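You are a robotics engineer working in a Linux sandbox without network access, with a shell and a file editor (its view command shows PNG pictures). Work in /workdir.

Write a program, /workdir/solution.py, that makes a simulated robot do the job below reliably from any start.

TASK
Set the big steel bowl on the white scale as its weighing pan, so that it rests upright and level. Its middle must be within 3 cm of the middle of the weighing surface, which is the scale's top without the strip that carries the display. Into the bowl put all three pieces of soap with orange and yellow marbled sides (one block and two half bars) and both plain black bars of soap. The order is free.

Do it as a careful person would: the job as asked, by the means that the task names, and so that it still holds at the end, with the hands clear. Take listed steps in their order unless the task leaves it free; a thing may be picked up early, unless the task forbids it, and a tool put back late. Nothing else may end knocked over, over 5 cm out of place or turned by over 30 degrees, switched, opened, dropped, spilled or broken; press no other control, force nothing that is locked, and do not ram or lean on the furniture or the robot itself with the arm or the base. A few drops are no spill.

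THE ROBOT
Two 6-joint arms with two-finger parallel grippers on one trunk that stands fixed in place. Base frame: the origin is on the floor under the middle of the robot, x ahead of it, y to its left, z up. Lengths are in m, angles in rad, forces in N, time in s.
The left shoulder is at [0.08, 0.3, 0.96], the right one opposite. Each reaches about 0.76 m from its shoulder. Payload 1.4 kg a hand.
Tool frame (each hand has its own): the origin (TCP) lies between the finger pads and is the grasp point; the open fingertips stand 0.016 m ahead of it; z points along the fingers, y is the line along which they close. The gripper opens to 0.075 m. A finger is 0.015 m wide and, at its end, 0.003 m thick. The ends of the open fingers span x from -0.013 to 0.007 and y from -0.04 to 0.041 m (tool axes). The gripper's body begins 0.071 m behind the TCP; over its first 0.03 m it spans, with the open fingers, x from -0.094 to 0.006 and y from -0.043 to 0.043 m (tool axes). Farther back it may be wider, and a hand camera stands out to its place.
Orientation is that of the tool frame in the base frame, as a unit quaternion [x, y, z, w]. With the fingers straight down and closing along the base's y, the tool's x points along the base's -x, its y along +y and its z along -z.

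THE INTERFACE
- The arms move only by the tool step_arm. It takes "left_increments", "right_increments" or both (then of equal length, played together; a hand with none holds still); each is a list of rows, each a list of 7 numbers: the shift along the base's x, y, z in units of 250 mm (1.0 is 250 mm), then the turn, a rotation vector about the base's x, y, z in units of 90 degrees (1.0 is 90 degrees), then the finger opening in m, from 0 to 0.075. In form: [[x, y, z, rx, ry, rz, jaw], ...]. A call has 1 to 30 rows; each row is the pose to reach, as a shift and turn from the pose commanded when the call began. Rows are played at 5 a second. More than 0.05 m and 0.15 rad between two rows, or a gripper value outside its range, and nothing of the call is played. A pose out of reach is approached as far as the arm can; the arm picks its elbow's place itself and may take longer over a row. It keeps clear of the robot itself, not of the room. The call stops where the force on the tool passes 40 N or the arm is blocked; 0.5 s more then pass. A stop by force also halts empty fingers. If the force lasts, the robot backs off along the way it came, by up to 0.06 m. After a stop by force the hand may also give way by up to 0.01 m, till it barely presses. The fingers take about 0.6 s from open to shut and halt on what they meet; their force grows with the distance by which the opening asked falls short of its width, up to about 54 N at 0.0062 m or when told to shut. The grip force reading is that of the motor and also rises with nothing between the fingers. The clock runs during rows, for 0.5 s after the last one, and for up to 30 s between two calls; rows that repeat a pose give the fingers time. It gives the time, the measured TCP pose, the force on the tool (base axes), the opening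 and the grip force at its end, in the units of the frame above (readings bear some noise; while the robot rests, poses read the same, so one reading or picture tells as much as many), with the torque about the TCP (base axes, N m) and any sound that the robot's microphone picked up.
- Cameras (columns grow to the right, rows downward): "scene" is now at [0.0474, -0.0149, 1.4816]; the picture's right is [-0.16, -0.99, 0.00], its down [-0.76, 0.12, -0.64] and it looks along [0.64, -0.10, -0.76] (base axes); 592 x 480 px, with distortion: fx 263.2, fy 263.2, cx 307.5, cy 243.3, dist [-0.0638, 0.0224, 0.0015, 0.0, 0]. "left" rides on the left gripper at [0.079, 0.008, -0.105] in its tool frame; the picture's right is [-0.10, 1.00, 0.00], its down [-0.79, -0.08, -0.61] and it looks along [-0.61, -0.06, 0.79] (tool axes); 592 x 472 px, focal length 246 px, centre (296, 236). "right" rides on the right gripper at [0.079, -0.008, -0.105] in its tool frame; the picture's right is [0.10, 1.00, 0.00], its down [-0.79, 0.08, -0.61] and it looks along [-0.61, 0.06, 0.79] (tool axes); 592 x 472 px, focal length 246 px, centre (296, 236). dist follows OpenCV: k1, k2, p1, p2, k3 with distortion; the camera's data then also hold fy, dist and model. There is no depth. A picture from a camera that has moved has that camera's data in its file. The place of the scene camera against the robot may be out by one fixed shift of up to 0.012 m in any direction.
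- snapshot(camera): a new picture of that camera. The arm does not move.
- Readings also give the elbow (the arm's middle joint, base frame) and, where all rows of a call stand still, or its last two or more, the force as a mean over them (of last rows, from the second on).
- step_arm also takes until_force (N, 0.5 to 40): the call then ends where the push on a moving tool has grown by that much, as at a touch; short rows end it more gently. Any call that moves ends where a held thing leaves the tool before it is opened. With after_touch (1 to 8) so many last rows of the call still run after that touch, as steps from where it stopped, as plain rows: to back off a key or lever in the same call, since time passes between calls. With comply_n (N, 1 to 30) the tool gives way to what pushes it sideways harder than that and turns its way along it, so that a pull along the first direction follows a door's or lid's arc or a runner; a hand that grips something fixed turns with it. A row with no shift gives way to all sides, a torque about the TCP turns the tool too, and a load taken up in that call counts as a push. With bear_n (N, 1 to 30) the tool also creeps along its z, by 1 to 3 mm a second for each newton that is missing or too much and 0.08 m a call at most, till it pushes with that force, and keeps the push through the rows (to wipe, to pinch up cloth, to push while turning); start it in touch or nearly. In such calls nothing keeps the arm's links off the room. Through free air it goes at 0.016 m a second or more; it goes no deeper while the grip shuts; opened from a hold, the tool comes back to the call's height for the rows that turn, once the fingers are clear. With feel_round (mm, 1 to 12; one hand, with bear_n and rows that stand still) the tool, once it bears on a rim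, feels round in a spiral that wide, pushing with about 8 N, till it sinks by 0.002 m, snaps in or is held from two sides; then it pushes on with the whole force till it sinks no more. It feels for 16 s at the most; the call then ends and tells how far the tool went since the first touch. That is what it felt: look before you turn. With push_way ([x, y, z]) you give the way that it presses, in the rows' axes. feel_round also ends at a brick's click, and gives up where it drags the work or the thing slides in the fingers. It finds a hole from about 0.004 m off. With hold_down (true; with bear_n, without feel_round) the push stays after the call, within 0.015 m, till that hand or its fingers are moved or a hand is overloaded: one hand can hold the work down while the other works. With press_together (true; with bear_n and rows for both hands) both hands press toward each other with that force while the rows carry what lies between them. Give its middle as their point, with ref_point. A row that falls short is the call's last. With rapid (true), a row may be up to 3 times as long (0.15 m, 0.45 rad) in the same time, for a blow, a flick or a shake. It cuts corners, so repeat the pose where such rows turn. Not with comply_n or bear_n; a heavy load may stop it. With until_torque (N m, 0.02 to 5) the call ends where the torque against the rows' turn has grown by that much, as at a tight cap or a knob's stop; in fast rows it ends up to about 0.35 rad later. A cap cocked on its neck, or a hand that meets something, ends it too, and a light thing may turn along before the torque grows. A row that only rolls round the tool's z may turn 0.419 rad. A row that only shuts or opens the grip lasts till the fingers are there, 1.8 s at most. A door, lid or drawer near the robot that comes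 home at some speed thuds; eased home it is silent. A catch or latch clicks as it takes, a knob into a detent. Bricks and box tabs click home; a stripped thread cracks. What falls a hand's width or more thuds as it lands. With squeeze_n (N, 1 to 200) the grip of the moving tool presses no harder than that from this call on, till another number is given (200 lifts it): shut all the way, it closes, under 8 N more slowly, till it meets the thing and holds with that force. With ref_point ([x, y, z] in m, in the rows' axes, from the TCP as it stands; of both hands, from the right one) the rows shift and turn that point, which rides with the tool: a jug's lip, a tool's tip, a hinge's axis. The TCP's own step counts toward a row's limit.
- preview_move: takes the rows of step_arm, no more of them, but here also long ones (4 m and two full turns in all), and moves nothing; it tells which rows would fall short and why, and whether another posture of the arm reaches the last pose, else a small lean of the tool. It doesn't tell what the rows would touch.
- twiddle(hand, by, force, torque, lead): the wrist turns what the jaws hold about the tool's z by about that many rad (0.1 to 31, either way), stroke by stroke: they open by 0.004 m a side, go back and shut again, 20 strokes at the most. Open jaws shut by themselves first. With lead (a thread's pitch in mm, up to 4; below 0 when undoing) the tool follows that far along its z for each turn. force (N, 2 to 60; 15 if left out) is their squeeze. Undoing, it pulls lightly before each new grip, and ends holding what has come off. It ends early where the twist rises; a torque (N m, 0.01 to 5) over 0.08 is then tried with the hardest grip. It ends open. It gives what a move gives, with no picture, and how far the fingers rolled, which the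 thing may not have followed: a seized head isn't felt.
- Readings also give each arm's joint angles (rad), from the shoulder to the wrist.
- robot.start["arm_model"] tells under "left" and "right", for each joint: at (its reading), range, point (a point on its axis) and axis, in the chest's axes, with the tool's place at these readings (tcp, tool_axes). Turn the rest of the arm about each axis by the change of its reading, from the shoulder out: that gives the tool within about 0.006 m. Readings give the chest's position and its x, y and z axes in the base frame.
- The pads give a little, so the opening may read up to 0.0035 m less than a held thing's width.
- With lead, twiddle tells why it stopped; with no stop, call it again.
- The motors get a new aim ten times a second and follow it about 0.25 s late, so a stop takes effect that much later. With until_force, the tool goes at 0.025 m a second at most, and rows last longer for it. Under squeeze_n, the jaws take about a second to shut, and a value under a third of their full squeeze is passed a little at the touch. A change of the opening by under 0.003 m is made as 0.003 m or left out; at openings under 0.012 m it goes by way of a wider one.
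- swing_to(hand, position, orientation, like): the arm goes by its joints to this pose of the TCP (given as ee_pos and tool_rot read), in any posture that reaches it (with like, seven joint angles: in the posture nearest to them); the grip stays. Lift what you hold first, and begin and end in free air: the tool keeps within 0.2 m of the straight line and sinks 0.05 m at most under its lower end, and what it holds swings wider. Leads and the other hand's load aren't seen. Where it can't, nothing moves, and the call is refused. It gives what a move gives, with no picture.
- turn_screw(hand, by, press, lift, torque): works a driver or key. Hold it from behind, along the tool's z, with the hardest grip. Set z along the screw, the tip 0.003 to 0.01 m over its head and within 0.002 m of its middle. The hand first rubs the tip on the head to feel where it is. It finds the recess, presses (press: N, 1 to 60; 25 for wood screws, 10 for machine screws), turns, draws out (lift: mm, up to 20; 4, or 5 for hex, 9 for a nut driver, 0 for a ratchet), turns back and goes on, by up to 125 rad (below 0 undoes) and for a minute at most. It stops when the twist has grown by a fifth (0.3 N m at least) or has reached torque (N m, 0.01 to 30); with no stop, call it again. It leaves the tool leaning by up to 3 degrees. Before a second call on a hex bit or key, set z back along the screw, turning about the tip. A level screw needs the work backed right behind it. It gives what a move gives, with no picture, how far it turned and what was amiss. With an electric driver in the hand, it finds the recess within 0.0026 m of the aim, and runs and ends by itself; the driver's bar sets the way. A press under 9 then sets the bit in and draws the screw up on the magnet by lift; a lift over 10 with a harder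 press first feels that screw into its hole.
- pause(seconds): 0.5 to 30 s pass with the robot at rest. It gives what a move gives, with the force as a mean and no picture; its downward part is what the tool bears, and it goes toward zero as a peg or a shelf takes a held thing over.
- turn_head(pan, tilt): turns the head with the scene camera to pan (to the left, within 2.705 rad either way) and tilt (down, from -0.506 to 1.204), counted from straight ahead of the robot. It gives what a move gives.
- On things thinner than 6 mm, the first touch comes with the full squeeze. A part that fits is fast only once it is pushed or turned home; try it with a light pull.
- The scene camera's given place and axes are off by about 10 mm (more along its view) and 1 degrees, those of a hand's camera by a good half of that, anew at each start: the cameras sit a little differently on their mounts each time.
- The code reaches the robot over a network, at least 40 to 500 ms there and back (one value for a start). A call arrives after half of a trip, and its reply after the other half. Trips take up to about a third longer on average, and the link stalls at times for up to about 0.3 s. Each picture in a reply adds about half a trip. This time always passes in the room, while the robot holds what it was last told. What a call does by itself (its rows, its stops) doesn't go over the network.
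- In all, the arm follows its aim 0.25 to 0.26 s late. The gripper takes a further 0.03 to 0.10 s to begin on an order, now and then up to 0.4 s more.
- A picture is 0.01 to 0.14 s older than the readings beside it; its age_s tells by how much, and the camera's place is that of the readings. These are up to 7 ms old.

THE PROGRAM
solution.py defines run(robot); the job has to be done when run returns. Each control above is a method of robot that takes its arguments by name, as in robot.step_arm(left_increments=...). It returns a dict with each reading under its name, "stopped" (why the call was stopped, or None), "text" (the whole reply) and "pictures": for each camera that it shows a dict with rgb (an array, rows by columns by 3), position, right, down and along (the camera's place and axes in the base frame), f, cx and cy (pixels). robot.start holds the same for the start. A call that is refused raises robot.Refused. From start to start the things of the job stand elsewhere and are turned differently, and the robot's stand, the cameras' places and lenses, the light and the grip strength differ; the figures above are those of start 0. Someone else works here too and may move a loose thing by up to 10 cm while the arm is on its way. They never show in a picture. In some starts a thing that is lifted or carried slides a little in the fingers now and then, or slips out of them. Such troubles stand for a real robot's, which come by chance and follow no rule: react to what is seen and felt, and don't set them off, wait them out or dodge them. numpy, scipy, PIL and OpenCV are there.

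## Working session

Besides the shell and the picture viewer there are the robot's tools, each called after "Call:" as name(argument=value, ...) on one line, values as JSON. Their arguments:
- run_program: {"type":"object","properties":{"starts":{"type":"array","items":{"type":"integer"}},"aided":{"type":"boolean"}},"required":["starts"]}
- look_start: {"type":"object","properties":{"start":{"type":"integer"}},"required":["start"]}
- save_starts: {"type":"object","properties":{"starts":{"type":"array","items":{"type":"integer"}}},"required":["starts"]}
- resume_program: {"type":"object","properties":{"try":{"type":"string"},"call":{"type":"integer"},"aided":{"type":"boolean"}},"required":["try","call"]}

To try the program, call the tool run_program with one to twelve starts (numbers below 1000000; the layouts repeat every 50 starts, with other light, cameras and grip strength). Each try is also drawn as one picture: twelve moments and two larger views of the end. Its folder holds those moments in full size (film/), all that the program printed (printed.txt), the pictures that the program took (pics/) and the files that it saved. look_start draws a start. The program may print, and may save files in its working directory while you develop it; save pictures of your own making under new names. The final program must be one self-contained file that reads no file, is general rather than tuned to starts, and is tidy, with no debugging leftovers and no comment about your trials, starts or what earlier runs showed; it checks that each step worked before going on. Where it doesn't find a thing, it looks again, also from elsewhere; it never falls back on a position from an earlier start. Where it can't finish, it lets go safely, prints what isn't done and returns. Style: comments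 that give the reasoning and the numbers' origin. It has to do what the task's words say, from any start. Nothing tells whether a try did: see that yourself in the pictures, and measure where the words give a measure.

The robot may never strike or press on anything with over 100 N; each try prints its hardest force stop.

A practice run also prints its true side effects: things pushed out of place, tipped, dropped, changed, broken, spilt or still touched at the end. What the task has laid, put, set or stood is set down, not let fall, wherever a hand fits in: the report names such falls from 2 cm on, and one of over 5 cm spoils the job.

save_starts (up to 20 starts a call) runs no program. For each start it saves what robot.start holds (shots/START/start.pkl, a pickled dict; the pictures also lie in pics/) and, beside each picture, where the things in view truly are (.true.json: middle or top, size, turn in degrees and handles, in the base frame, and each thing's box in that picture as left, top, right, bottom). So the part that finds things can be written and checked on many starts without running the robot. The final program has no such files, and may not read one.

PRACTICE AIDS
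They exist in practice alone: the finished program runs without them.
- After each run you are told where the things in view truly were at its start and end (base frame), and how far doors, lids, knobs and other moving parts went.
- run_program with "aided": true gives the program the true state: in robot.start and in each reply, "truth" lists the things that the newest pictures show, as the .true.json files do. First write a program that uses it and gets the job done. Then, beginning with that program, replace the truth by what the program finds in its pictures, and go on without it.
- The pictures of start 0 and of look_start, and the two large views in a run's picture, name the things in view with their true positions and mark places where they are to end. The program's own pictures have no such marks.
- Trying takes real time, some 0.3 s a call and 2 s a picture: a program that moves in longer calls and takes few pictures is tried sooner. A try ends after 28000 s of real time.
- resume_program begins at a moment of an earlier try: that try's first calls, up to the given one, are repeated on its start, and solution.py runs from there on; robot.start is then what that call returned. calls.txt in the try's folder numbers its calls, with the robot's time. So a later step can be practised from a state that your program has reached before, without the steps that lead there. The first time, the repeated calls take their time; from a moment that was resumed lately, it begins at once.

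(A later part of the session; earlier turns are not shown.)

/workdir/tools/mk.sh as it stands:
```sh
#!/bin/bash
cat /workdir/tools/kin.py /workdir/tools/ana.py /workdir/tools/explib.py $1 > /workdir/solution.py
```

```bash
cd /workdir; ls; cat mk.sh; wc -l src/*.py; cat dev/harness.py; ls runs 2>/dev/null | tail -5
```

```text
dev
exp
mk.sh
pics
runs
shots
solution.py
src
start0
tools
view
#!/bin/bash
cd /workdir; if [ "$1" = final ]; then cat src/p[1-5].py > solution.py; else cat src/p[1-5].py dev/harness.py > solution.py; fi; python -c "import ast;ast.parse(open('solution.py').read())" && wc -l solution.py
  188 src/p1.py
  383 src/p2.py
  366 src/p3.py
  273 src/p4.py
  320 src/p5.py
 1530 total


# ---- development harness (not part of the final program)
import pickle, time as _time, traceback as _tb
np.set_printoptions(precision=3, suppress=True, linewidth=200)
LOG = []; ST = dict(calls=0, truth=None, t=0)
def P(*a):
    print('[%d|%.0f]' % (ST['calls'], ST['t']), *a, file=DBG); DBG.flush()
DBG = open('debug.txt', 'w')
def yaw(p): return np.arctan2(p.axes[1, 0], p.axes[0, 0])
def mm(v): return np.round(np.array(v) * 1000).astype(int)
def dg(v): return np.round(np.degrees(v), 1)
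class Spy:
    def __init__(s, r): s.r = r; s.start = r.start; s.Refused = r.Refused; ST['truth'] = r.start.get('truth')
    def __getattr__(s, name):
        def call(**k):
            a = getattr(s.r, name)(**k); ST['calls'] += 1; ST['t'] = a.get('time', ST['t'])
            if name == 'snapshot':
                ST['truth'] = a.get('truth'); ST['pic'] = list(a['pictures'].values())[0]
            extra = [l for l in a['text'].split('\n') if name != 'snapshot' and l.strip() and not any(k in l for k in ('ee_pos','tool_rot','ft_force','wrist_torque','gripper_width','grasp_force','joint angles','elbow','chest','head pan','joints allow','time:','mean force','stops so far'))]
            if extra or a.get('stopped'): P('   !!', a.get('stopped'), [l.split('can: ')[-1] for l in extra])
            return a
        return call
def tru(*names):
    return [(o['name'][:14], mm(o.get('centre', o.get('top'))).tolist(), o.get('yaw'), o.get('tilt')) for o in ST['truth'] or [] if any(n in o['name'] for n in names)]
def wrap(owner, name, before=None, after=None):
    f = getattr(owner, name) if owner else globals()[name]
    def g(*a, **k):
        c = before(*a, **k) if before else None
        r = f(*a, **k)
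        if after: after(r, c, *a, **k)
        return r
    if owner: setattr(owner, name, g)
    else: globals()[name] = g
def pose_txt(p, R):
    z = R[:, 2]; return 'p%s head %.0f tilt %.0f bank %.0f' % (mm(p), np.degrees(np.arctan2(-R[1, 0] + z[1], -R[0, 0] + z[0])), np.degrees(np.arccos(-z[2])), np.degrees(np.arcsin(R[2, 1])))
def snap(x):
    r = x[0] if isinstance(x, tuple) else x
    v, r.settled_view = r.settled_view, None
    try: return copy.deepcopy(x)
    finally: r.settled_view = v
def _survey(r, c, j):
    R = j.room
    P('SURVEY', *(['pan', mm(R.pan), 'yaw', dg(yaw(R.scale)), 'front', mm(R.front - R.pan[0])] if ST['calls'] < 10 else []), 'pile', len(R.pile), 'bowl', mm(R.bowl.foot - R.pan), ' '.join('%s%s%d/%d' % (p.kind[-8:].strip()[:4], mm(p.centre - R.pan * (1, 1, 0)).tolist(), int(np.degrees(yaw(p)) % 180), int(p.size[2] * 1000)) + 'L' * int(p.leans) for p in R.pieces).replace(', ', ','))
    if ST['truth'] and (ST['calls'] < 10 or j.setbacks or not j.missing or not R.pile): P('   truth', ' '.join('%s%s%s' % (o[0][:3] + o[0][-1], o[1], (int(o[2]), o[3])) for o in tru('bowl', 'pan', 'marbled', 'tar')).replace(', ', ','))
    LOG.append(dict(what='survey', pic=ST['pic'], truth=ST['truth'], room=snap(R), shift=j.camera_shift, axes=ST['axes'], call=ST['calls']))
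wrap(Job, 'survey', after=_survey)
wrap(Job, 'head_view', after=lambda v, c, *a: ST.update(axes=v.axes))
def _st(r, c, j, view):
    if j.right.holding or not r:
        P('   station', r, j.room.bowl and j.room.scale and mm(j.room.bowl.foot - j.room.pan), 'goal', j.room.scale and mm(j.bowl_goal().foot - j.room.pan), tru('bowl')); LOG.append(dict(what='survey', label='held' if r else 'lost', pic=ST['pic'], truth=ST['truth'], room=snap(j.room), shift=j.camera_shift, axes=ST['axes'], call=ST['calls']))
wrap(Job, 'find_station', after=_st)
def _look(v, c, arm, *a):
    ST['look'] = dict(pic=ST['pic'], truth=ST['truth'], position=v.position, axes=v.axes, seen=np.packbits(v.seen > 0), pose=arm.pose, reading=arm.reading, call=ST['calls'], fits=[], load=arm.load, width=arm.width)
wrap(Arm, 'look', after=_look)
def _loc(r, c, arm, pivot, score, *a):
    way = dict(zip(score.__code__.co_freevars, (x.cell_contents for x in score.__closure__))).get('way')
    ST['look']['fits'].append((pivot, *r, way and (r[1] @ way.axes, way.size)))
wrap(Arm, 'locate', after=_loc)
def _pre(j, arm, piece=None): return snap((j.room, piece))
def _sight(name):
    f = getattr(Job, name)
    def g(j, arm, *a, **k):
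        c = snap((j.room, a[0] if a else None))
        try: return f(j, arm, *a, **k)
        finally: P('  ', name[6:], ' '.join('%.2f%s%d' % (x[1], mm(x[3]), round(dg(np.arctan2(x[2][1, 0], x[2][0, 0])))) + ('/%d' % dg(np.arccos(x[4][0][2, 2])) if x[4] and x[4][0][2, 2] < .9999 else '') for x in (ST['look']['fits'][:1] + sorted(ST['look']['fits'][1:], key=lambda x: -x[1])[:2])), 'err', mm(arm.pose[0] - arm.reading[0]), dg(turn_between(arm.reading[1], arm.pose[1]))); LOG.append(dict(ST['look'], what=name, room=c[0], piece=c[1], arm=arm.name))
    setattr(Job, name, g)
_sight('sight_bowl'); _sight('sight_piece')
wrap(None, 'plan_transfer', after=lambda g, c, arm, room, piece, *a: P('GRIP', piece.kind, 'rel', mm(g.position - piece.centre), pose_txt(g.position, g.axes), 'w', mm(g.width), mm(g.opening), 'at', mm(piece.centre - room.pan * (1, 1, 0)), int(np.degrees(yaw(piece)) % 180), dg(np.arccos(min(1, piece.axes[2, 2]))), 'back', g.back, 'cost %.3f' % g.cost))
wrap(Job, 'lay', before=lambda *a: ST.update(lay=1), after=lambda *a: ST.update(lay=0))
def _lay(l, c, arm, room, load, *a):
    if len(arm.load): P('LAY', pose_txt(l.position - room.bowl.foot, l.axes), 'mid', mm(l.position + l.axes @ load.mean(0) - room.bowl.foot), 'back', l.back, 'cost %.3f' % l.cost); ST['layplan'] = l
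wrap(None, 'plan_lay', after=_lay)
wrap(None, 'plan_carry', after=lambda r, c, *a: P('CARRY', dg(r)))
def _move(r, c, arm, p, R, *a, **k):
    MOVES.append(([length(p - q) for q in ST.pop('mv')], length(p - c), arm.holding, a[:1] == (0.01,) and len(a) == 1))
    if length(p - arm.pose[0]) > 0.005: P('   move miss', mm(p - arm.pose[0]), 'lead', mm(arm.aim[0] - arm.reading[0]), 'slack', mm(arm.slack(p, R)))
MOVES = []; PLAYS = []
wrap(Arm, 'move', before=lambda arm, *a, **k: (ST.update(mv=[]), arm.pose[0])[1], after=_move)
def _play(r, c, arm, *a, **k):
    if 'trace' in ST: ST['trace'].append((arm.reading[0], arm.aim[0]))
    PLAYS.append((arm.side, joints_for(arm.side, *arm.aim)[0], joints_for(arm.side, *arm.reading)[0], arm.holding, 'trace' in ST, ST['calls'], arm.aim[0] - arm.reading[0]))
    if 'mv' in ST: ST['mv'].append(arm.pose[0])
wrap(Arm, 'play', after=_play)
def _feel(r, c, arm, way, *a, **k):
    T, C = np.array(ST.pop('trace')).transpose(1, 0, 2); lag = (C - T) @ way; l = ST.get('layplan')
    P('   feel', mm(r), 'lags', ' '.join(map(str, mm(lag[1:] - lag[0]))), 'side', mm((T[-1] - T[0]) - way * ((T[-1] - T[0]) @ way)), *(['above plan', mm((arm.pose[0] - l.position) @ l.back), 'range', mm(a[0] - FEEL_FROM)] if ST.get('lay') else []))
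wrap(Arm, 'feel', before=lambda arm, *a, **k: ST.update(trace=[(arm.reading[0], arm.aim[0])]), after=_feel)
def peek(arm, label):
    if PEEK:
        arm.robot.snapshot(camera=arm.name); LOG.append(dict(what='peek', label=label, pic=ST['pic'], truth=ST['truth'], pose=arm.pose, call=ST['calls'], load=arm.load, camera=(arm.camera_at, arm.camera_axes), width=arm.width))
        if ST['truth']:
            near = sorted(tru('marbled', 'tar') if arm.name == 'left' else tru('bowl'), key=lambda o: length(np.array(o[1]) / 1000 - arm.pose[0]))[:1]
            bowl = tru('bowl'); rel = np.array(bowl[0][1]) - (0, 0, 62) if bowl and label != 'took' and arm.name == 'left' else 0
            mid = arm.pose[0] + arm.pose[1] @ arm.load.mean(0) if arm.holding else None
            P('   peek', label, *[(o[0][:3], (np.array(o[1]) - rel).tolist(), *o[2:]) for o in near], *(['believed', mm(mid - ST['job'].room.bowl.foot), 'bowl', bowl[0][1:]] if label == 'release' and bowl and arm.name == 'left' else []))
wrap(Arm, 'take', after=lambda r, c, arm, *a: (P('   took', mm(arm.width)), peek(arm, 'took')))
wrap(Arm, 'let_go', before=lambda arm, *a: peek(arm, 'release'), after=lambda r, c, arm, *a: peek(arm, 'released'))
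DROP = 0
_play0 = Arm.play; _rng = np.random.default_rng()
def _dropplay(arm, poses, *a, **k):
    d = ST.get('drop')
    if d is not None and arm.holding and arm.name == 'left' and length(poses[-1][0] - arm.aim[0]) > 0.03:
        if d >= 1: ST['drop'] = (d - 1) * .4
        if d < 1 or len(poses) > 1:
            d = ST.pop('drop')
            _play0(arm, poses[:max(1, int(len(poses) * d))] if len(poses) > 1 else [(arm.aim[0] + (.7 + .3 * d) * (poses[0][0] - arm.aim[0]), arm.aim[1])], *a, **k)
            P('DROP at', mm(placed(arm.load, *arm.pose).mean(0) - ST['job'].room.pan * (1, 1, 0)))
            arm.opening = arm.width + 0.01; _play0(arm, [arm.aim], hold=4); arm.opening = 0; _play0(arm, [arm.aim], hold=4)
            return
    return _play0(arm, poses, *a, **k)
Arm.play = _dropplay
def _arm_drop(r, c, arm, *a):
    ST.pop('drop', 0)
    if arm.name == 'left' and not ST['job'].setbacks and _rng.random() < DROP: ST['drop'] = _rng.random() + (_rng.random() < .5)
wrap(Arm, 'take', after=_arm_drop)
wrap(None, 'plan_lift', after=lambda r, c, arm, room, grip: P('   lift', mm(r[0] - grip.position), 'from edge', mm((r[0] + r[1] @ arm.load.mean(0))[0] - room.front)))
_step = Job.step
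def step(j):
    ST['job'] = j
    try: return _step(j)
    except Exception as e:
        P('SETBACK', e, [f.name for f in _tb.extract_tb(e.__traceback__) if f.name not in ('g', 'step')], [mm(a.pose[0]).tolist() for a in j.arms]); ST.pop('trace', 0); ST['lay'] = 0; raise
Job.step = step
_run = run
def run(robot):
    global PEEK
    PEEK = bool(robot.start.get('truth')); t0 = _time.process_time()
    try: _run(Spy(robot))
    finally:
        P('END cpu %.0f' % (_time.process_time() - t0))
        for e in LOG:
            for k in ('room', 'piece'):
                if e.get(k) is not None: e[k] = flat(e[k])
        pickle.dump(LOG, open('log.pkl', 'wb')); pickle.dump((MOVES, PLAYS), open('moves.pkl', 'wb'))
def flat(o):
    if isinstance(o, (Room, Box, Bowl)): return {'_c': type(o).__name__, **{k: flat(v) for k, v in o.__dict__.items()}}
    return [flat(x) for x in o] if isinstance(o, list) else o
020_start19
020_start21
020_start22
020_start23
020_start24
```

```bash
cd /workdir; cat src/p1.py src/p2.py
```

```text
"""Set the steel bowl on the scale and lay the marbled and the black soap into it.

The head camera finds the things by matching their outlines and colours. The right hand
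carries the bowl by its rim; the soap is then moved piece by piece. The arms are soft and read
some degrees off, so each hand looks with its own camera before it grips or enters the bowl,
and it feels a set-down from how the arm falls behind its command. The bench is looked over
again after every step, so whatever was moved or has slipped is taken from where it then lies.

Lengths are in m and angles in rad, in the base frame. A pose is a pair (position, axes).
Most functions take whole stacks of candidates along their leading dimensions.
"""
import copy
import functools
import itertools
from collections import Counter

import cv2
import numpy as np
from scipy.spatial.transform import Rotation

# Sizes of the furniture and the things, measured on them.
BENCH = 0.86                                   # height of the bench top
STOCK_FROM, STOCK_HEIGHT = 0.098, 0.085        # other soap fills the bench behind a front strip
SCALE = np.array([0.22, 0.17, 0.018])
DISPLAY_STRIP = 0.036                          # along one short side of the scale's top
RIM_HEIGHT, RIM_OUTER, RIM_INNER = 0.124, 0.129, 0.1225
BOWL_R = np.array([0, 0.05, 0.07, 0.084, 0.101, 0.111, 0.117, 0.12, 0.129])    # wall profile
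BOWL_Z = np.array([0, 0.0001, 0.012, 0.025, 0.05, 0.075, 0.1, 0.122, 0.124])
SOAP = {'marbled block': (0.088, 0.042, 0.035),                                # longest side first
        'marbled half bar': (0.089, 0.037, 0.022),
        'black bar': (0.088, 0.058, 0.027)}
WANTED = Counter({'marbled block': 1, 'marbled half bar': 2, 'black bar': 2})

OPEN = 0.075
UP = np.array([0.0, 0.0, 1.0])
FINGERS_DOWN = np.diag([-1.0, 1.0, -1.0])
CORNERS = np.array(list(itertools.product((-0.5, 0.5), repeat=3)))
FLAT_CIRCLE = np.array([(np.cos(angle), np.sin(angle), 0) for angle in np.arange(24) * np.pi / 12])
RANDOM = np.random.default_rng(0)


class Setback(Exception):
    """A step did not go as it should; the bench has to be looked at afresh."""


# ------------------------------------------------------------------------------- geometry

def rotation(vector):
    return Rotation.from_rotvec(vector).as_matrix()


def turn_between(first, second):
    """The rotation vector that takes the first axes to the second."""
    return Rotation.from_matrix(second @ np.swapaxes(first, -1, -2)).as_rotvec()


def about(axis, angle):
    """Rotation about the x, y or z axis (0, 1 or 2)."""
    i, j = (axis + 1) % 3, (axis + 2) % 3
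    matrix = np.zeros(np.shape(angle) + (3, 3))
    matrix[..., axis, axis] = 1
    matrix[..., i, i] = matrix[..., j, j] = np.cos(angle)
    matrix[..., j, i] = np.sin(angle)
    matrix[..., i, j] = -np.sin(angle)
    return matrix


def hand_axes(heading, tilt, bank=0.0):
    """Fingers down, then tilted towards the heading; bank tips the line they close along."""
    return about(2, heading) @ about(0, bank) @ about(1, -tilt) @ FINGERS_DOWN


def vector(x, y, z):
    return np.stack(np.broadcast_arrays(x, y, z), -1).astype(float)


def length(vectors):
    return np.sqrt(np.einsum('...i,...i', vectors, vectors))


def placed(points, position, axes):
    """Points of a body, in the frame in which the body has this pose."""
    return points @ np.swapaxes(axes, -1, -2) + position[..., None, :]


def short_of(wanted, value):
    return np.maximum(0, wanted - value)


def minimise(cost, mean, spread, rounds=14, batch=200):
    """Cross-entropy search: the costs here are cheap in batches but have kinks and side minima."""
    mean = np.array(mean, float)
    best, covariance = mean, np.diag(np.square(spread))
    for _ in range(rounds):
        trials = RANDOM.multivariate_normal(mean, covariance, batch, check_valid='ignore')
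        trials[0], trials[1] = best, mean
        costs = cost(trials)
        elite = trials[np.argsort(costs)[:batch // 10]]
        covariance = 0.25 * covariance + 0.75 * (elite - mean).T @ (elite - mean) / len(elite)
        best, mean = elite[0], elite.mean(0)
    return best, costs.min()


class Box:
    """A cuboid. Its size is given along its own axes."""

    def __init__(self, kind, centre, axes, size):
        self.kind, self.axes = kind, axes
        self.centre, self.size = np.array(centre, float), np.array(size, float)

    def moved(self, shift, yaw=0.0):
        return Box(self.kind, self.centre + shift, about(2, yaw) @ self.axes, self.size)

    @property
    def leans(self):
        return self.axes[2, 2] < 0.9999

    @property
    def bottom(self):
        return self.centre[2] - abs(self.axes[2]) @ self.size / 2

    @property
    def top(self):
        return 2 * self.centre[2] - self.bottom

    def corners(self):
        return placed(CORNERS * self.size, self.centre, self.axes)

    def skin(self):
        """Points on its faces, at most about 15 mm apart."""
        steps = [np.linspace(-0.5, 0.5, int(np.ceil(side / 0.015)) + 1) for side in self.size]
        grid = np.array(list(itertools.product(*steps)))
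        return placed(grid[abs(grid).max(1) > 0.49] * self.size, self.centre, self.axes)

    def gap(self, points):
        """Distance of points from it, below zero inside."""
        over = abs((points - self.centre) @ self.axes) - self.size / 2
        deepest = np.maximum(np.maximum(over[..., 0], over[..., 1]), over[..., 2])
        return length(np.maximum(over, 0)) + np.minimum(deepest, 0)


def standing(kind, size, tipped=(0, 0, 0)):
    """A box over the origin with its lowest corner at height zero."""
    box = Box(kind, np.zeros(3), rotation(tipped), size)
    return box.moved(-box.bottom * UP)


def wall_table():
    """Distance from the bowl's wall, by radius and height, in steps of 2 mm."""
    along = np.linspace(0, len(BOWL_R) - 1, 250)
    wall_r, wall_z = (np.interp(along, range(len(part)), part) for part in (BOWL_R, BOWL_Z))
    r, z = np.mgrid[0:0.2:0.002, -0.03:0.2:0.002]
    return np.hypot(r[..., None] - wall_r, z[..., None] - wall_z).min(-1) - 0.003


class Bowl:
    WALL = wall_table()

    def __init__(self, foot, axes=np.eye(3)):
        self.foot, self.axes = np.array(foot, float), axes

    @property
    def rim(self):
        return self.foot + self.axes[..., 2] * RIM_HEIGHT

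    def gap(self, points):
        local = (points - self.foot) @ self.axes
        i = np.hypot(local[..., 0], local[..., 1]) / 0.002 + 0.5
        j = (local[..., 2] + 0.03) / 0.002 + 0.5
        rows, columns = self.WALL.shape
        return self.WALL[np.minimum(i, rows - 1).astype(int), np.clip(j, 0, columns - 1).astype(int)]

    def outside(self, points):
        """How far points lie outside the bowl taken as a solid."""
        local = points - self.foot
        return np.maximum(local[..., 2] - RIM_HEIGHT, length(local[..., :2]) - np.interp(local[..., 2], BOWL_Z, BOWL_R))

    def above_floor(self, points):
        """Height of points over the bowl's inside, which lies 3 to 4 mm within the profile."""
        local = points - self.foot
        r = np.hypot(local[..., 0], local[..., 1]) + 0.004
        return local[..., 2] - 0.003 - np.interp(r, BOWL_R, BOWL_Z)

    def skin(self):
        angle = np.linspace(0, 2 * np.pi, 36, endpoint=False)[:, None]
        return placed(vector(BOWL_R * np.cos(angle), BOWL_R * np.sin(angle), BOWL_Z).reshape(-1, 3), self.foot, self.axes)


# --------------------------------------------------------------------------------- vision

def ramp(value, low, high):
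    return np.clip((value - low) / (high - low), 0, 1)


class View:
    """A picture with its camera, its edges by direction, and what its colours could be."""
    WAYS = 12                                                 # edge directions, 15 degrees apart

    def __init__(self, picture, position=None, axes=None):
        given = np.array([picture[name] for name in ('right', 'down', 'along')]).T
        self.position = np.array(picture['position']) if position is None else position
        self.axes = given if axes is None else axes
        self.focal = np.array([picture['f'], picture.get('fy', picture['f'])])
        self.middle = np.array([picture['cx'], picture['cy']])
        rgb = np.ascontiguousarray(picture['rgb'], np.float32) / 255
        if 'dist' in picture:
            lens = np.vstack([np.c_[np.diag(self.focal), self.middle], UP])
            rgb = cv2.undistort(rgb, lens, np.array(picture['dist'], float))
        self.rgb = rgb
        self.seen = np.pad(np.ones(np.subtract(rgb.shape[:2], 6), np.float32), 3)
        self.edges = {0: self.find_edges()}
        self.colours = {}

    def find_edges(self):
        # The square root lifts the faint edges of the black bars.
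        smooth = cv2.GaussianBlur(np.sqrt(self.rgb + 0.004), (0, 0), 0.7)
        gx, gy = (cv2.Sobel(smooth, cv2.CV_32F, *order) / 8 for order in ((1, 0), (0, 1)))
        xx, xy, yy = (cv2.GaussianBlur(product.sum(2), (0, 0), 0.5) for product in (gx * gx, gx * gy, gy * gy))
        # Dividing by the strongest response nearby makes faint and strong edges count alike
        # and keeps their crests sharp; 0.012 is what the grain of a picture gives.
        norm = 0.55 * cv2.dilate(np.sqrt(xx + yy), np.ones((5, 5))) + 0.012 * 0.55
        ways = np.arange(self.WAYS) * 2 * np.pi / self.WAYS
        return np.array([np.sqrt(np.maximum(0, (xx - yy) * np.cos(way) + 2 * xy * np.sin(way) - 0.7 * (xx + yy)))
                         / norm for way in ways], np.float32)

    def judge_colours(self, bench_points):
        """Rate each pixel as marbled, black or white, against the bare bench in this very light."""
        rgb = cv2.GaussianBlur(self.rgb, (0, 0), 0.7) + 0.03
        red, green, blue = np.log(rgb).transpose(2, 0, 1)
        pixels = self.pixels(bench_points[None])
        usable = self.at(self.seen, pixels) > 0.5
        if usable.sum() < 20:
            pixels, usable = self.middle * RANDOM.uniform(0, 2, (1, 500, 2)), np.ones((1, 500), bool)
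        warm, bright = red - blue, red - np.percentile(self.at(red, pixels)[usable], 60)
        warmer = warm - np.clip(np.median(self.at(warm, pixels)[usable]), 0.3, 0.8)
        pink = red - green - 0.27 * warm                       # zero for the bench in sun and shade alike
        self.colours = {
            # Shadows on the bench and the clay bars are as deep an orange as the marbling, but darker.
            'marbled': ramp(warmer + 0.8 * np.minimum(bright, 0), 0.08, 0.32) * ramp(bright, -0.7, -0.45),
            # The crust on one face is pink, and turns brown in the shade.
            'crust': ramp(pink, 0.025, 0.06) * ramp(bright + pink, -0.3, -0.15) * ramp(warmer - 2 * pink, -0.03, -0.18),
            # The black bars' tops shine blue-grey; their sides are very dark and tinted by the bench.
            'black': np.maximum(ramp(warm, 0.3, 0.1) * ramp(bright, -0.25, -0.55),
                                ramp(red - green, 0.45, 0.33) * ramp(bright, -0.95, -1.25)),
            'dark': ramp(bright, -0.35, -0.75),
            'white': ramp(abs(warm), 0.22, 0.1) * ramp(bright, -0.3, -0.1)}

    def squaring_turn(self, doubt):
        """The turn that squares the camera with the room, to about half a degree.

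        The long lines in sight (bench, stock, walls, window) mostly run along the base's axes, so
        the plane through the camera and such a line holds one of these axes.
        """
        lines = cv2.createLineSegmentDetector().detect((255 * np.sqrt(self.rgb.mean(2))).astype(np.uint8))[0]
        ends = np.zeros((1, 2, 2)) if lines is None else lines.reshape(-1, 2, 2)
        ends = ends[(self.at(self.seen, ends).min(1) > 0.5) & (length(ends[:, 0] - ends[:, 1]) > 12)]
        sizes = length(ends[:, 0] - ends[:, 1])
        rays = vector(*np.moveaxis((ends - self.middle) / self.focal, -1, 0), 1) @ self.axes.T
        normals = np.cross(rays[:, 0], rays[:, 1])
        normals /= length(normals)[:, None]

        def cost(tolerance):
            def rate(turns):
                off = abs(normals @ np.swapaxes(rotation(turns), 1, 2)).min(2) / np.hypot(tolerance, 0.35 / sizes)
                return 0.004 * np.square(turns / doubt).sum(1) - weighted(np.exp(-off ** 2 / 2), np.minimum(sizes, 120))
            return rate

        starts = [minimise(cost(tolerance), np.zeros(3), 1.5 * doubt, 7, 300)[0] for tolerance in (0.03, 0.015, 0.008)]
        return min((minimise(cost(0.004), start, [0.012] * 3, 8, 150) for start in starts), key=lambda fit: fit[1])[0]

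    def pixels(self, points):
        local = (points - self.position) @ self.axes
        return local[..., :2] / np.maximum(local[..., 2:], 0.01) * self.focal + self.middle

    @staticmethod
    def at(image, pixels):
        return cv2.remap(image.astype(np.float32, copy=False), pixels.astype(np.float32), None, cv2.INTER_LINEAR)

    def outline(self, points, margin):
        """A mask of the pixels that a convex body covers."""
        mask = np.zeros(self.seen.shape, np.uint8)
        cv2.fillConvexPoly(mask, cv2.convexHull(np.round(self.pixels(points)).astype(np.int32)), 1)
        return cv2.dilate(mask, np.ones((2 * margin + 1,) * 2, np.uint8)) > 0

    def hide(self, points, margin):
        self.seen[self.outline(points, margin)] = 0

    def change(self, earlier, points):
        """The share of a body's outline in which an earlier picture from the same place is different."""
        difference = abs(cv2.GaussianBlur(self.rgb - earlier.rgb, (0, 0), 1.2)).max(2)
        return weighted(difference.ravel() > 0.1, self.outline(points, 0).ravel())

    def along(self, first, second, blur):
        """Edge strength along short pieces of line, and whether each piece is in sight."""
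        if blur not in self.edges:
            widen = np.ones((2 * blur - 1,) * 2, np.uint8)
            self.edges[blur] = np.array([cv2.GaussianBlur(cv2.dilate(way, widen), (0, 0), blur)
                                         for way in self.edges[0]])
        first, second = self.pixels(first), self.pixels(second)
        step, pixels = second - first, (first + second) / 2
        way = np.round(np.arctan2(step[..., 0], -step[..., 1]) * self.WAYS / np.pi) % self.WAYS
        seen = self.at(self.seen, pixels)
        rows, columns = self.seen.shape
        pixels[..., 1] += way * rows
        return self.at(self.edges[blur].reshape(-1, columns), pixels) * seen, seen


def weighted(values, weights, doubt=0.0):
    """Weighted mean; doubt adds weight that counts as zero, so a sliver in sight proves little."""
    return (values * weights).sum(-1) / (weights.sum(-1) + doubt + 1e-12)


def unit_box():
    """Pieces of the edges and points of the faces of a unit cube, with the faces they belong to."""
    normals = np.vstack([np.eye(3), -np.eye(3)])
    edges, faces = [], []
    for a, b in itertools.combinations(range(6), 2):
        way = abs(np.cross(normals[a], normals[b]))
        if way.any():
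            edges += [((normals[a] + normals[b]) / 2 + t * way, way, a, b) for t in np.linspace(-0.38, 0.38, 8)]
    for a, s, t in itertools.product(range(6), (-0.3, 0, 0.3), (-0.3, 0, 0.3)):
        faces.append((normals[a] / 2 + s * normals[(a + 1) % 3] + t * normals[(a + 2) % 3], a))
    return [normals] + [np.array(column) for rows in (edges, faces) for column in zip(*rows)]


NORMALS, EDGE_AT, EDGE_WAY, EDGE_FACE_A, EDGE_FACE_B, FACE_AT, FACE_OF = unit_box()


def colour_of(box):
    return box.kind.split()[0]


def match_box(view, box, centre, axes, blur):
    """How well a box fits at each of these poses: its edges, and its colour inside and just around it."""
    colour, size = colour_of(box), box.size
    eye = np.einsum('ni,nij->nj', view.position - centre, axes)
    facing = (eye @ NORMALS.T - np.tile(size, 2) / 2) / length(eye)[:, None]
    a, b = facing[:, EDGE_FACE_A] > 0, facing[:, EDGE_FACE_B] > 0
    share = (EDGE_WAY @ size) * np.sqrt(1.01 - np.square(eye / length(eye)[:, None] @ EDGE_WAY.T))
    ends = [placed((EDGE_AT + end * EDGE_WAY) * size, centre, axes) for end in (-0.02, 0.02)]
    strength, seen = view.along(*ends, blur)
    edges = weighted(strength, share * (a | b) * seen, 0.1 * (share * (a | b)).sum(1))
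    area = np.maximum(facing, 0)[:, FACE_OF] / size[FACE_OF % 3]
    pixels = view.pixels(placed(FACE_AT * size, centre, axes))
    fitting = view.at(view.colours[colour], pixels)
    if colour == 'marbled':                                    # one face may be the pink crust, mostly the top
        fitting = np.maximum(fitting, view.at(view.colours['crust'], pixels) * np.where(FACE_OF == 2, 0.9, 0.4))
    inside = weighted(fitting, area * view.at(view.seen, pixels), 0.1 * area.sum(1))
    pixels = view.pixels(placed(EDGE_AT * (size + 0.012), centre, axes))
    around = weighted(view.at(view.colours[colour], pixels), share * (a ^ b) * view.at(view.seen, pixels))
    return edges, inside, around


def box_score(*arguments):
    edges, inside, around = match_box(*arguments)
    return edges + 0.5 * (inside - around)


def rim_score(view, centre, axes, blur):
    """How well the two circles of the bowl's lip fit, for each pose of the rim's middle."""
    angle = np.linspace(0, 2 * np.pi, 90, endpoint=False)[:, None]
    radius, height = np.array([RIM_OUTER, RIM_INNER]), np.array([0, -0.0015])
    ends = [placed(vector(radius * np.cos(angle + end), radius * np.sin(angle + end), height).reshape(-1, 3),
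                   centre, axes) for end in (-0.01, 0.01)]
    strength, seen = view.along(*ends, blur)
    near = np.sqrt(length(view.pixels(ends[0]) - view.pixels(ends[1])))     # the near part tells more
    return weighted(strength, seen * near, doubt=15)


def in_batches(score, trials):
    return np.concatenate([score(trials[at:at + 2000]) for at in range(0, len(trials), 2000)])


def bench_grid(front, depth, step):
    """Places on the bench from its front edge back, over the width that the arms can reach."""
    x, y = np.mgrid[front:front + depth:step, -0.75:0.8:step]
    return vector(x, y, BENCH).reshape(-1, 3)


def find_front(view):
    """The x of the bench's front edge: the long line with the lit top behind it and shade before."""
    x, y = np.meshgrid(np.arange(0.25, 0.7, 0.002), np.arange(-0.45, 0.55, 0.01), indexing='ij')
    strength, seen = view.along(vector(x, y - 0.002, BENCH), vector(x, y + 0.002, BENCH), 1)
    top, side = (view.at(view.rgb[..., 1], view.pixels(vector(x + step, y, BENCH))) for step in (0.008, -0.008))
    score = weighted(strength * (top - side), seen, doubt=20)
    return x[score.argmax(), 0] if score.max() > 0.04 else None


def refine_box(view, box, spread=0.004, blur=0):
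    """Slide and turn a box on its support till it fits best; gives the box and its score."""
    def cost(trials):
        return -box_score(view, box, box.centre + vector(*trials.T[:2], 0), about(2, trials[:, 2]) @ box.axes, blur)
    best, lowest = minimise(cost, np.zeros(3), [spread, spread, 0.008 / box.size[:2].max()], 8, 100)
    return box.moved(vector(*best[:2], 0), best[2]), -lowest


def search_box(view, box, places, tries, blur=0):
    """The best fits of a standing box on one of these places, turned in any way."""
    patch = cv2.blur(np.maximum(view.colours[colour_of(box)], 1 - view.seen), (7, 7))
    places = places[view.at(patch, view.pixels(places[:, None] + box.centre))[:, 0] > 0.3]
    if not len(places):
        return []
    yaws = np.arange(24 if box.leans else 12) * np.pi / 12
    trials = np.c_[np.repeat(places, len(yaws), 0), np.tile(yaws, len(places))]
    scores = in_batches(lambda some: box_score(view, box, some[:, :3] + box.centre, about(2, some[:, 3]) @ box.axes,
                                               2 * blur or 1), trials)
    found = []
    while len(found) < tries and scores.max() > 0:
        best = trials[scores.argmax()]
        found.append(refine_box(view, box.moved(best[:3], best[3]), blur=blur))
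        scores[length(trials[:, :3] - best[:3]) < 0.03] = 0
    return found


PLATE = standing('white plate', [*SCALE[:2], 0.002])           # of the scale only its top shows


def refine_scale(view, scale):
    plate, score = refine_box(view, Box(PLATE.kind, scale.centre + UP * SCALE[2] / 2, scale.axes, PLATE.size))
    return Box('scale', plate.centre - UP * SCALE[2] / 2, plate.axes, SCALE), score


def find_scale(view, front):
    """The scale, with its x axis towards the display; None if it isn't in sight."""
    found = search_box(view, PLATE, bench_grid(front + 0.07, 0.2, 0.008) + UP * (SCALE[2] - 0.001), 8)
    plate, score = max(found, key=lambda fit: fit[1], default=(None, 0))
    if score < 0.6:
        return None
    # The display and its key darken one end of the top more than the maker's name does the other.
    x, y = np.mgrid[0.07:0.1:0.002, -0.07:0.07:0.002]
    ends = [view.at(view.rgb[..., 0], view.pixels(placed(vector(way * x, y, 0), plate.centre, plate.axes)))
            for way in (1, -1)]
    reverse = np.argmax([np.mean(np.percentile(end, 80) - end) for end in ends])
    return Box('scale', plate.centre - UP * SCALE[2] / 2, plate.axes @ about(2, np.pi * reverse), SCALE)


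def refine_bowl(view, room, bowl, spread=0.004):
    def cost(places):
        bowls = room.bowl_at(places)
        return -rim_score(view, bowls.rim, bowls.axes, 0)
    best, lowest = minimise(cost, bowl.foot[:2], [spread] * 2, 6, 100)
    return room.bowl_at(best), -lowest


def find_bowl(view, room):
    """The bowl, standing on the bench or the scale; None if it isn't in sight."""
    places = bench_grid(room.front, 0.36, 0.006)[:, :2]
    angle = np.linspace(-2, 2, 16)
    wall = vector(0.105 * np.cos(angle), 0.105 * np.sin(angle), 0)

    def score(some):
        # The wall mirrors the dim room, which tells the bowl from other round things.
        bowls = room.bowl_at(some)
        dark = view.at(view.colours['dark'], view.pixels(bowls.rim[:, None] + wall)).mean(1)
        return rim_score(view, bowls.rim, bowls.axes, 1) + 0.15 * dark

    bowl, fit = refine_bowl(view, room, room.bowl_at(places[in_batches(score, places).argmax()]))
    return bowl if fit > 0.25 else None


def range_error(view, room, bowl):
    """The camera's error along its view, from how large the scale and the bowl look."""
    position, sight = view.position, (room.pan - view.position) / length(room.pan - view.position)
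    shifts = np.linspace(-0.042, 0.042, 15)
    scores = []
    for shift in shifts:
        view.position = position + shift * sight
        scores.append(0.5 * refine_scale(view, room.scale)[1] + refine_bowl(view, room, bowl, 0.008)[1] - 15 * shift ** 2)
    view.position = position
    return shifts[np.convolve(scores, (1, 2, 1), 'same').argmax()] * sight


def resting_ways(kind, may_lean):
    """How a piece may rest, alone or stacked on its like: the box that shows, the count, and a
    discount on its score for the ways that it would seldom come to."""
    long, wide, thin = SOAP[kind]
    flat, on_edge, upright = (long, wide, thin), (long, thin, wide), (wide, thin, long)
    level = {'marbled block': [(upright, 1, 0), (flat, 1, 0.03), (on_edge, 1, 0.05)],
             'marbled half bar': [(on_edge, 2, 0), (on_edge, 1, 0), (flat, 1, 0.02), (upright, 1, 0.15)],
             'black bar': [(flat, 2, 0), (flat, 1, 0), (on_edge, 1, 0.05), (upright, 1, 0.1)]}[kind]
    ways = [(standing(kind, np.multiply(size, (1, 1, count))), count, discount) for size, count, discount in level]
    if may_lean:                                               # on a neighbour, with an end or a long side
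        tips = [(0, 0.38, 0), (0, 0.78, 0), (0, 1.18, 0), (0.5, 0, 0)]
        ways += [(standing(kind, size, tipped), 1, 0.08) for size in (flat, on_edge) for tipped in tips]
    return ways


def credit(view, box, room):
    """What speaks for or against a fit besides its score, from where all the pieces last were seen.

    Clay and charcoal bars in the stock come near the wanted soap in colour and score up to 0.67.
    But a piece that lies there either did so before, or it has brought its colour with it.
    """
    def share(some):
        return match_box(some, box, box.centre[None], box.axes[None], 0)[1][0]

    in_stock, earlier = box.centre[0] - room.front - STOCK_FROM, room.settled_view
    if share(view) < 0.3 or weighted(view.seen.ravel(), view.outline(box.corners(), 0).ravel()) < 0.4:
        return -1
    if room.bowl.outside(box.corners()).min() < -0.008 or any(decoy.gap(box.centre) < 0.01 for decoy in room.decoys):
        return -1
    if any(piece.kind == box.kind and piece.gap(box.centre) < 0.005 for piece in room.settled):
        return 0.05
    if earlier is None:
        return -1.5 * np.clip(in_stock, 0, 0.1)
    if in_stock > 0 and share(earlier) > 0.6 * share(view):
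        return -1
    return 0.12 * (1 - share(earlier) / share(view)) - 0.12 * (in_stock > 0)


def explain(view, room, missing, may_lean):
    """The set of boxes that best explains the picture, with no more of a kind than are missing."""
    places = bench_grid(room.front + 0.005, 0.26, 0.006)
    places[:, 2] = room.level_at(places)
    in_strip = places[:, 0] < room.front + STOCK_FROM
    fits = []
    for kind, part in itertools.product(missing, (in_strip, ~in_strip)):
        for way, count, discount in resting_ways(kind, may_lean):
            if count <= missing[kind]:
                for box, score in search_box(view, way, places[part], 2 if way.leans else 4):
                    worth = (score + credit(view, box, room) - discount - 0.55) * count      # true fits: 0.6 to 0.95
                    if worth > 0:
                        fits.append((worth, count, box, view.outline(box.corners(), 0)))
    fits = sorted(fits, key=lambda fit: -fit[0])[:40]
    clash = [[(a[3] & b[3]).sum() > 0.35 * min(a[3].sum(), b[3].sum()) or a[2].gap(b[2].centre) < 0.005
              for a in fits] for b in fits]

    def best_set(chosen, left):
        options = [(sum(fits[i][0] for i in chosen), chosen)]
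        for i in range(chosen[-1] + 1 if chosen else 0, len(fits)):
            _, count, box, _ = fits[i]
            if count <= left[box.kind] and not any(clash[i][j] for j in chosen):
                options.append(best_set(chosen + [i], left - Counter({box.kind: count})))
        return max(options)

    return [Box(box.kind, box.centre + UP * box.size[2] * ((level + 0.5) / count - 0.5), box.axes, box.size / (1, 1, count))
            for _, count, box, _ in (fits[i] for i in best_set([], missing)[1]) for level in range(count)]


def find_pieces(view, room, missing):
    """The missing pieces that show. Those not found at once may lean, or be half hidden by the others."""
    found, rest = explain(view, room, missing, False), copy.copy(view)
    rest.seen = view.seen.copy()
    for piece in found:
        rest.hide(piece.corners(), 1)
    more = explain(rest, room, missing - Counter(piece.kind for piece in found), True)
    return found + [piece for piece in more if all(other.gap(piece.centre) > 0.005 for other in found)]


def other_ways(view, piece, room, fallen):
    """How a piece that was seen from afar may truly lie, each way with a discount on its score."""
    ways = [(piece, 0.08 * piece.leans)]
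    if fallen:
        x, y = np.mgrid[-0.03:0.031:0.006, -0.03:0.031:0.006].reshape(2, -1)
        places = piece.centre + vector(x, y, 0)
        places[:, 2] = room.level_at(places)
        others = room.without(piece).pieces
        for other in others:                                   # it may also lie on top of one
            over = vector(*places.T[:2], other.centre[2])
            places = np.vstack([places, over[other.gap(over) < 0] + UP * (other.top - other.centre[2])])
        fits = [(score - discount, box, discount) for way, count, discount in resting_ways(piece.kind, True)
                if count == 1 for box, score in search_box(view, way, places, 2, blur=2)
                if all(other.gap(box.centre) > 0.004 for other in others)]
        ways += [fit[1:] for fit in sorted(fits, key=lambda fit: -fit[0])[:5]]
    elif piece.bottom < room.level_at(piece.centre) + 0.005:
        # The two short sides are easily mixed up, most of all on an upright piece.
        upright = piece.size[2] == piece.size.max()
        size = piece.size[[1, 0, 2] if upright else [0, 2, 1]]
        ways.append((Box(piece.kind, piece.centre + UP * (size[2] - piece.size[2]) / 2, piece.axes, size), 0 if upright else 0.06))
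    return ways
```

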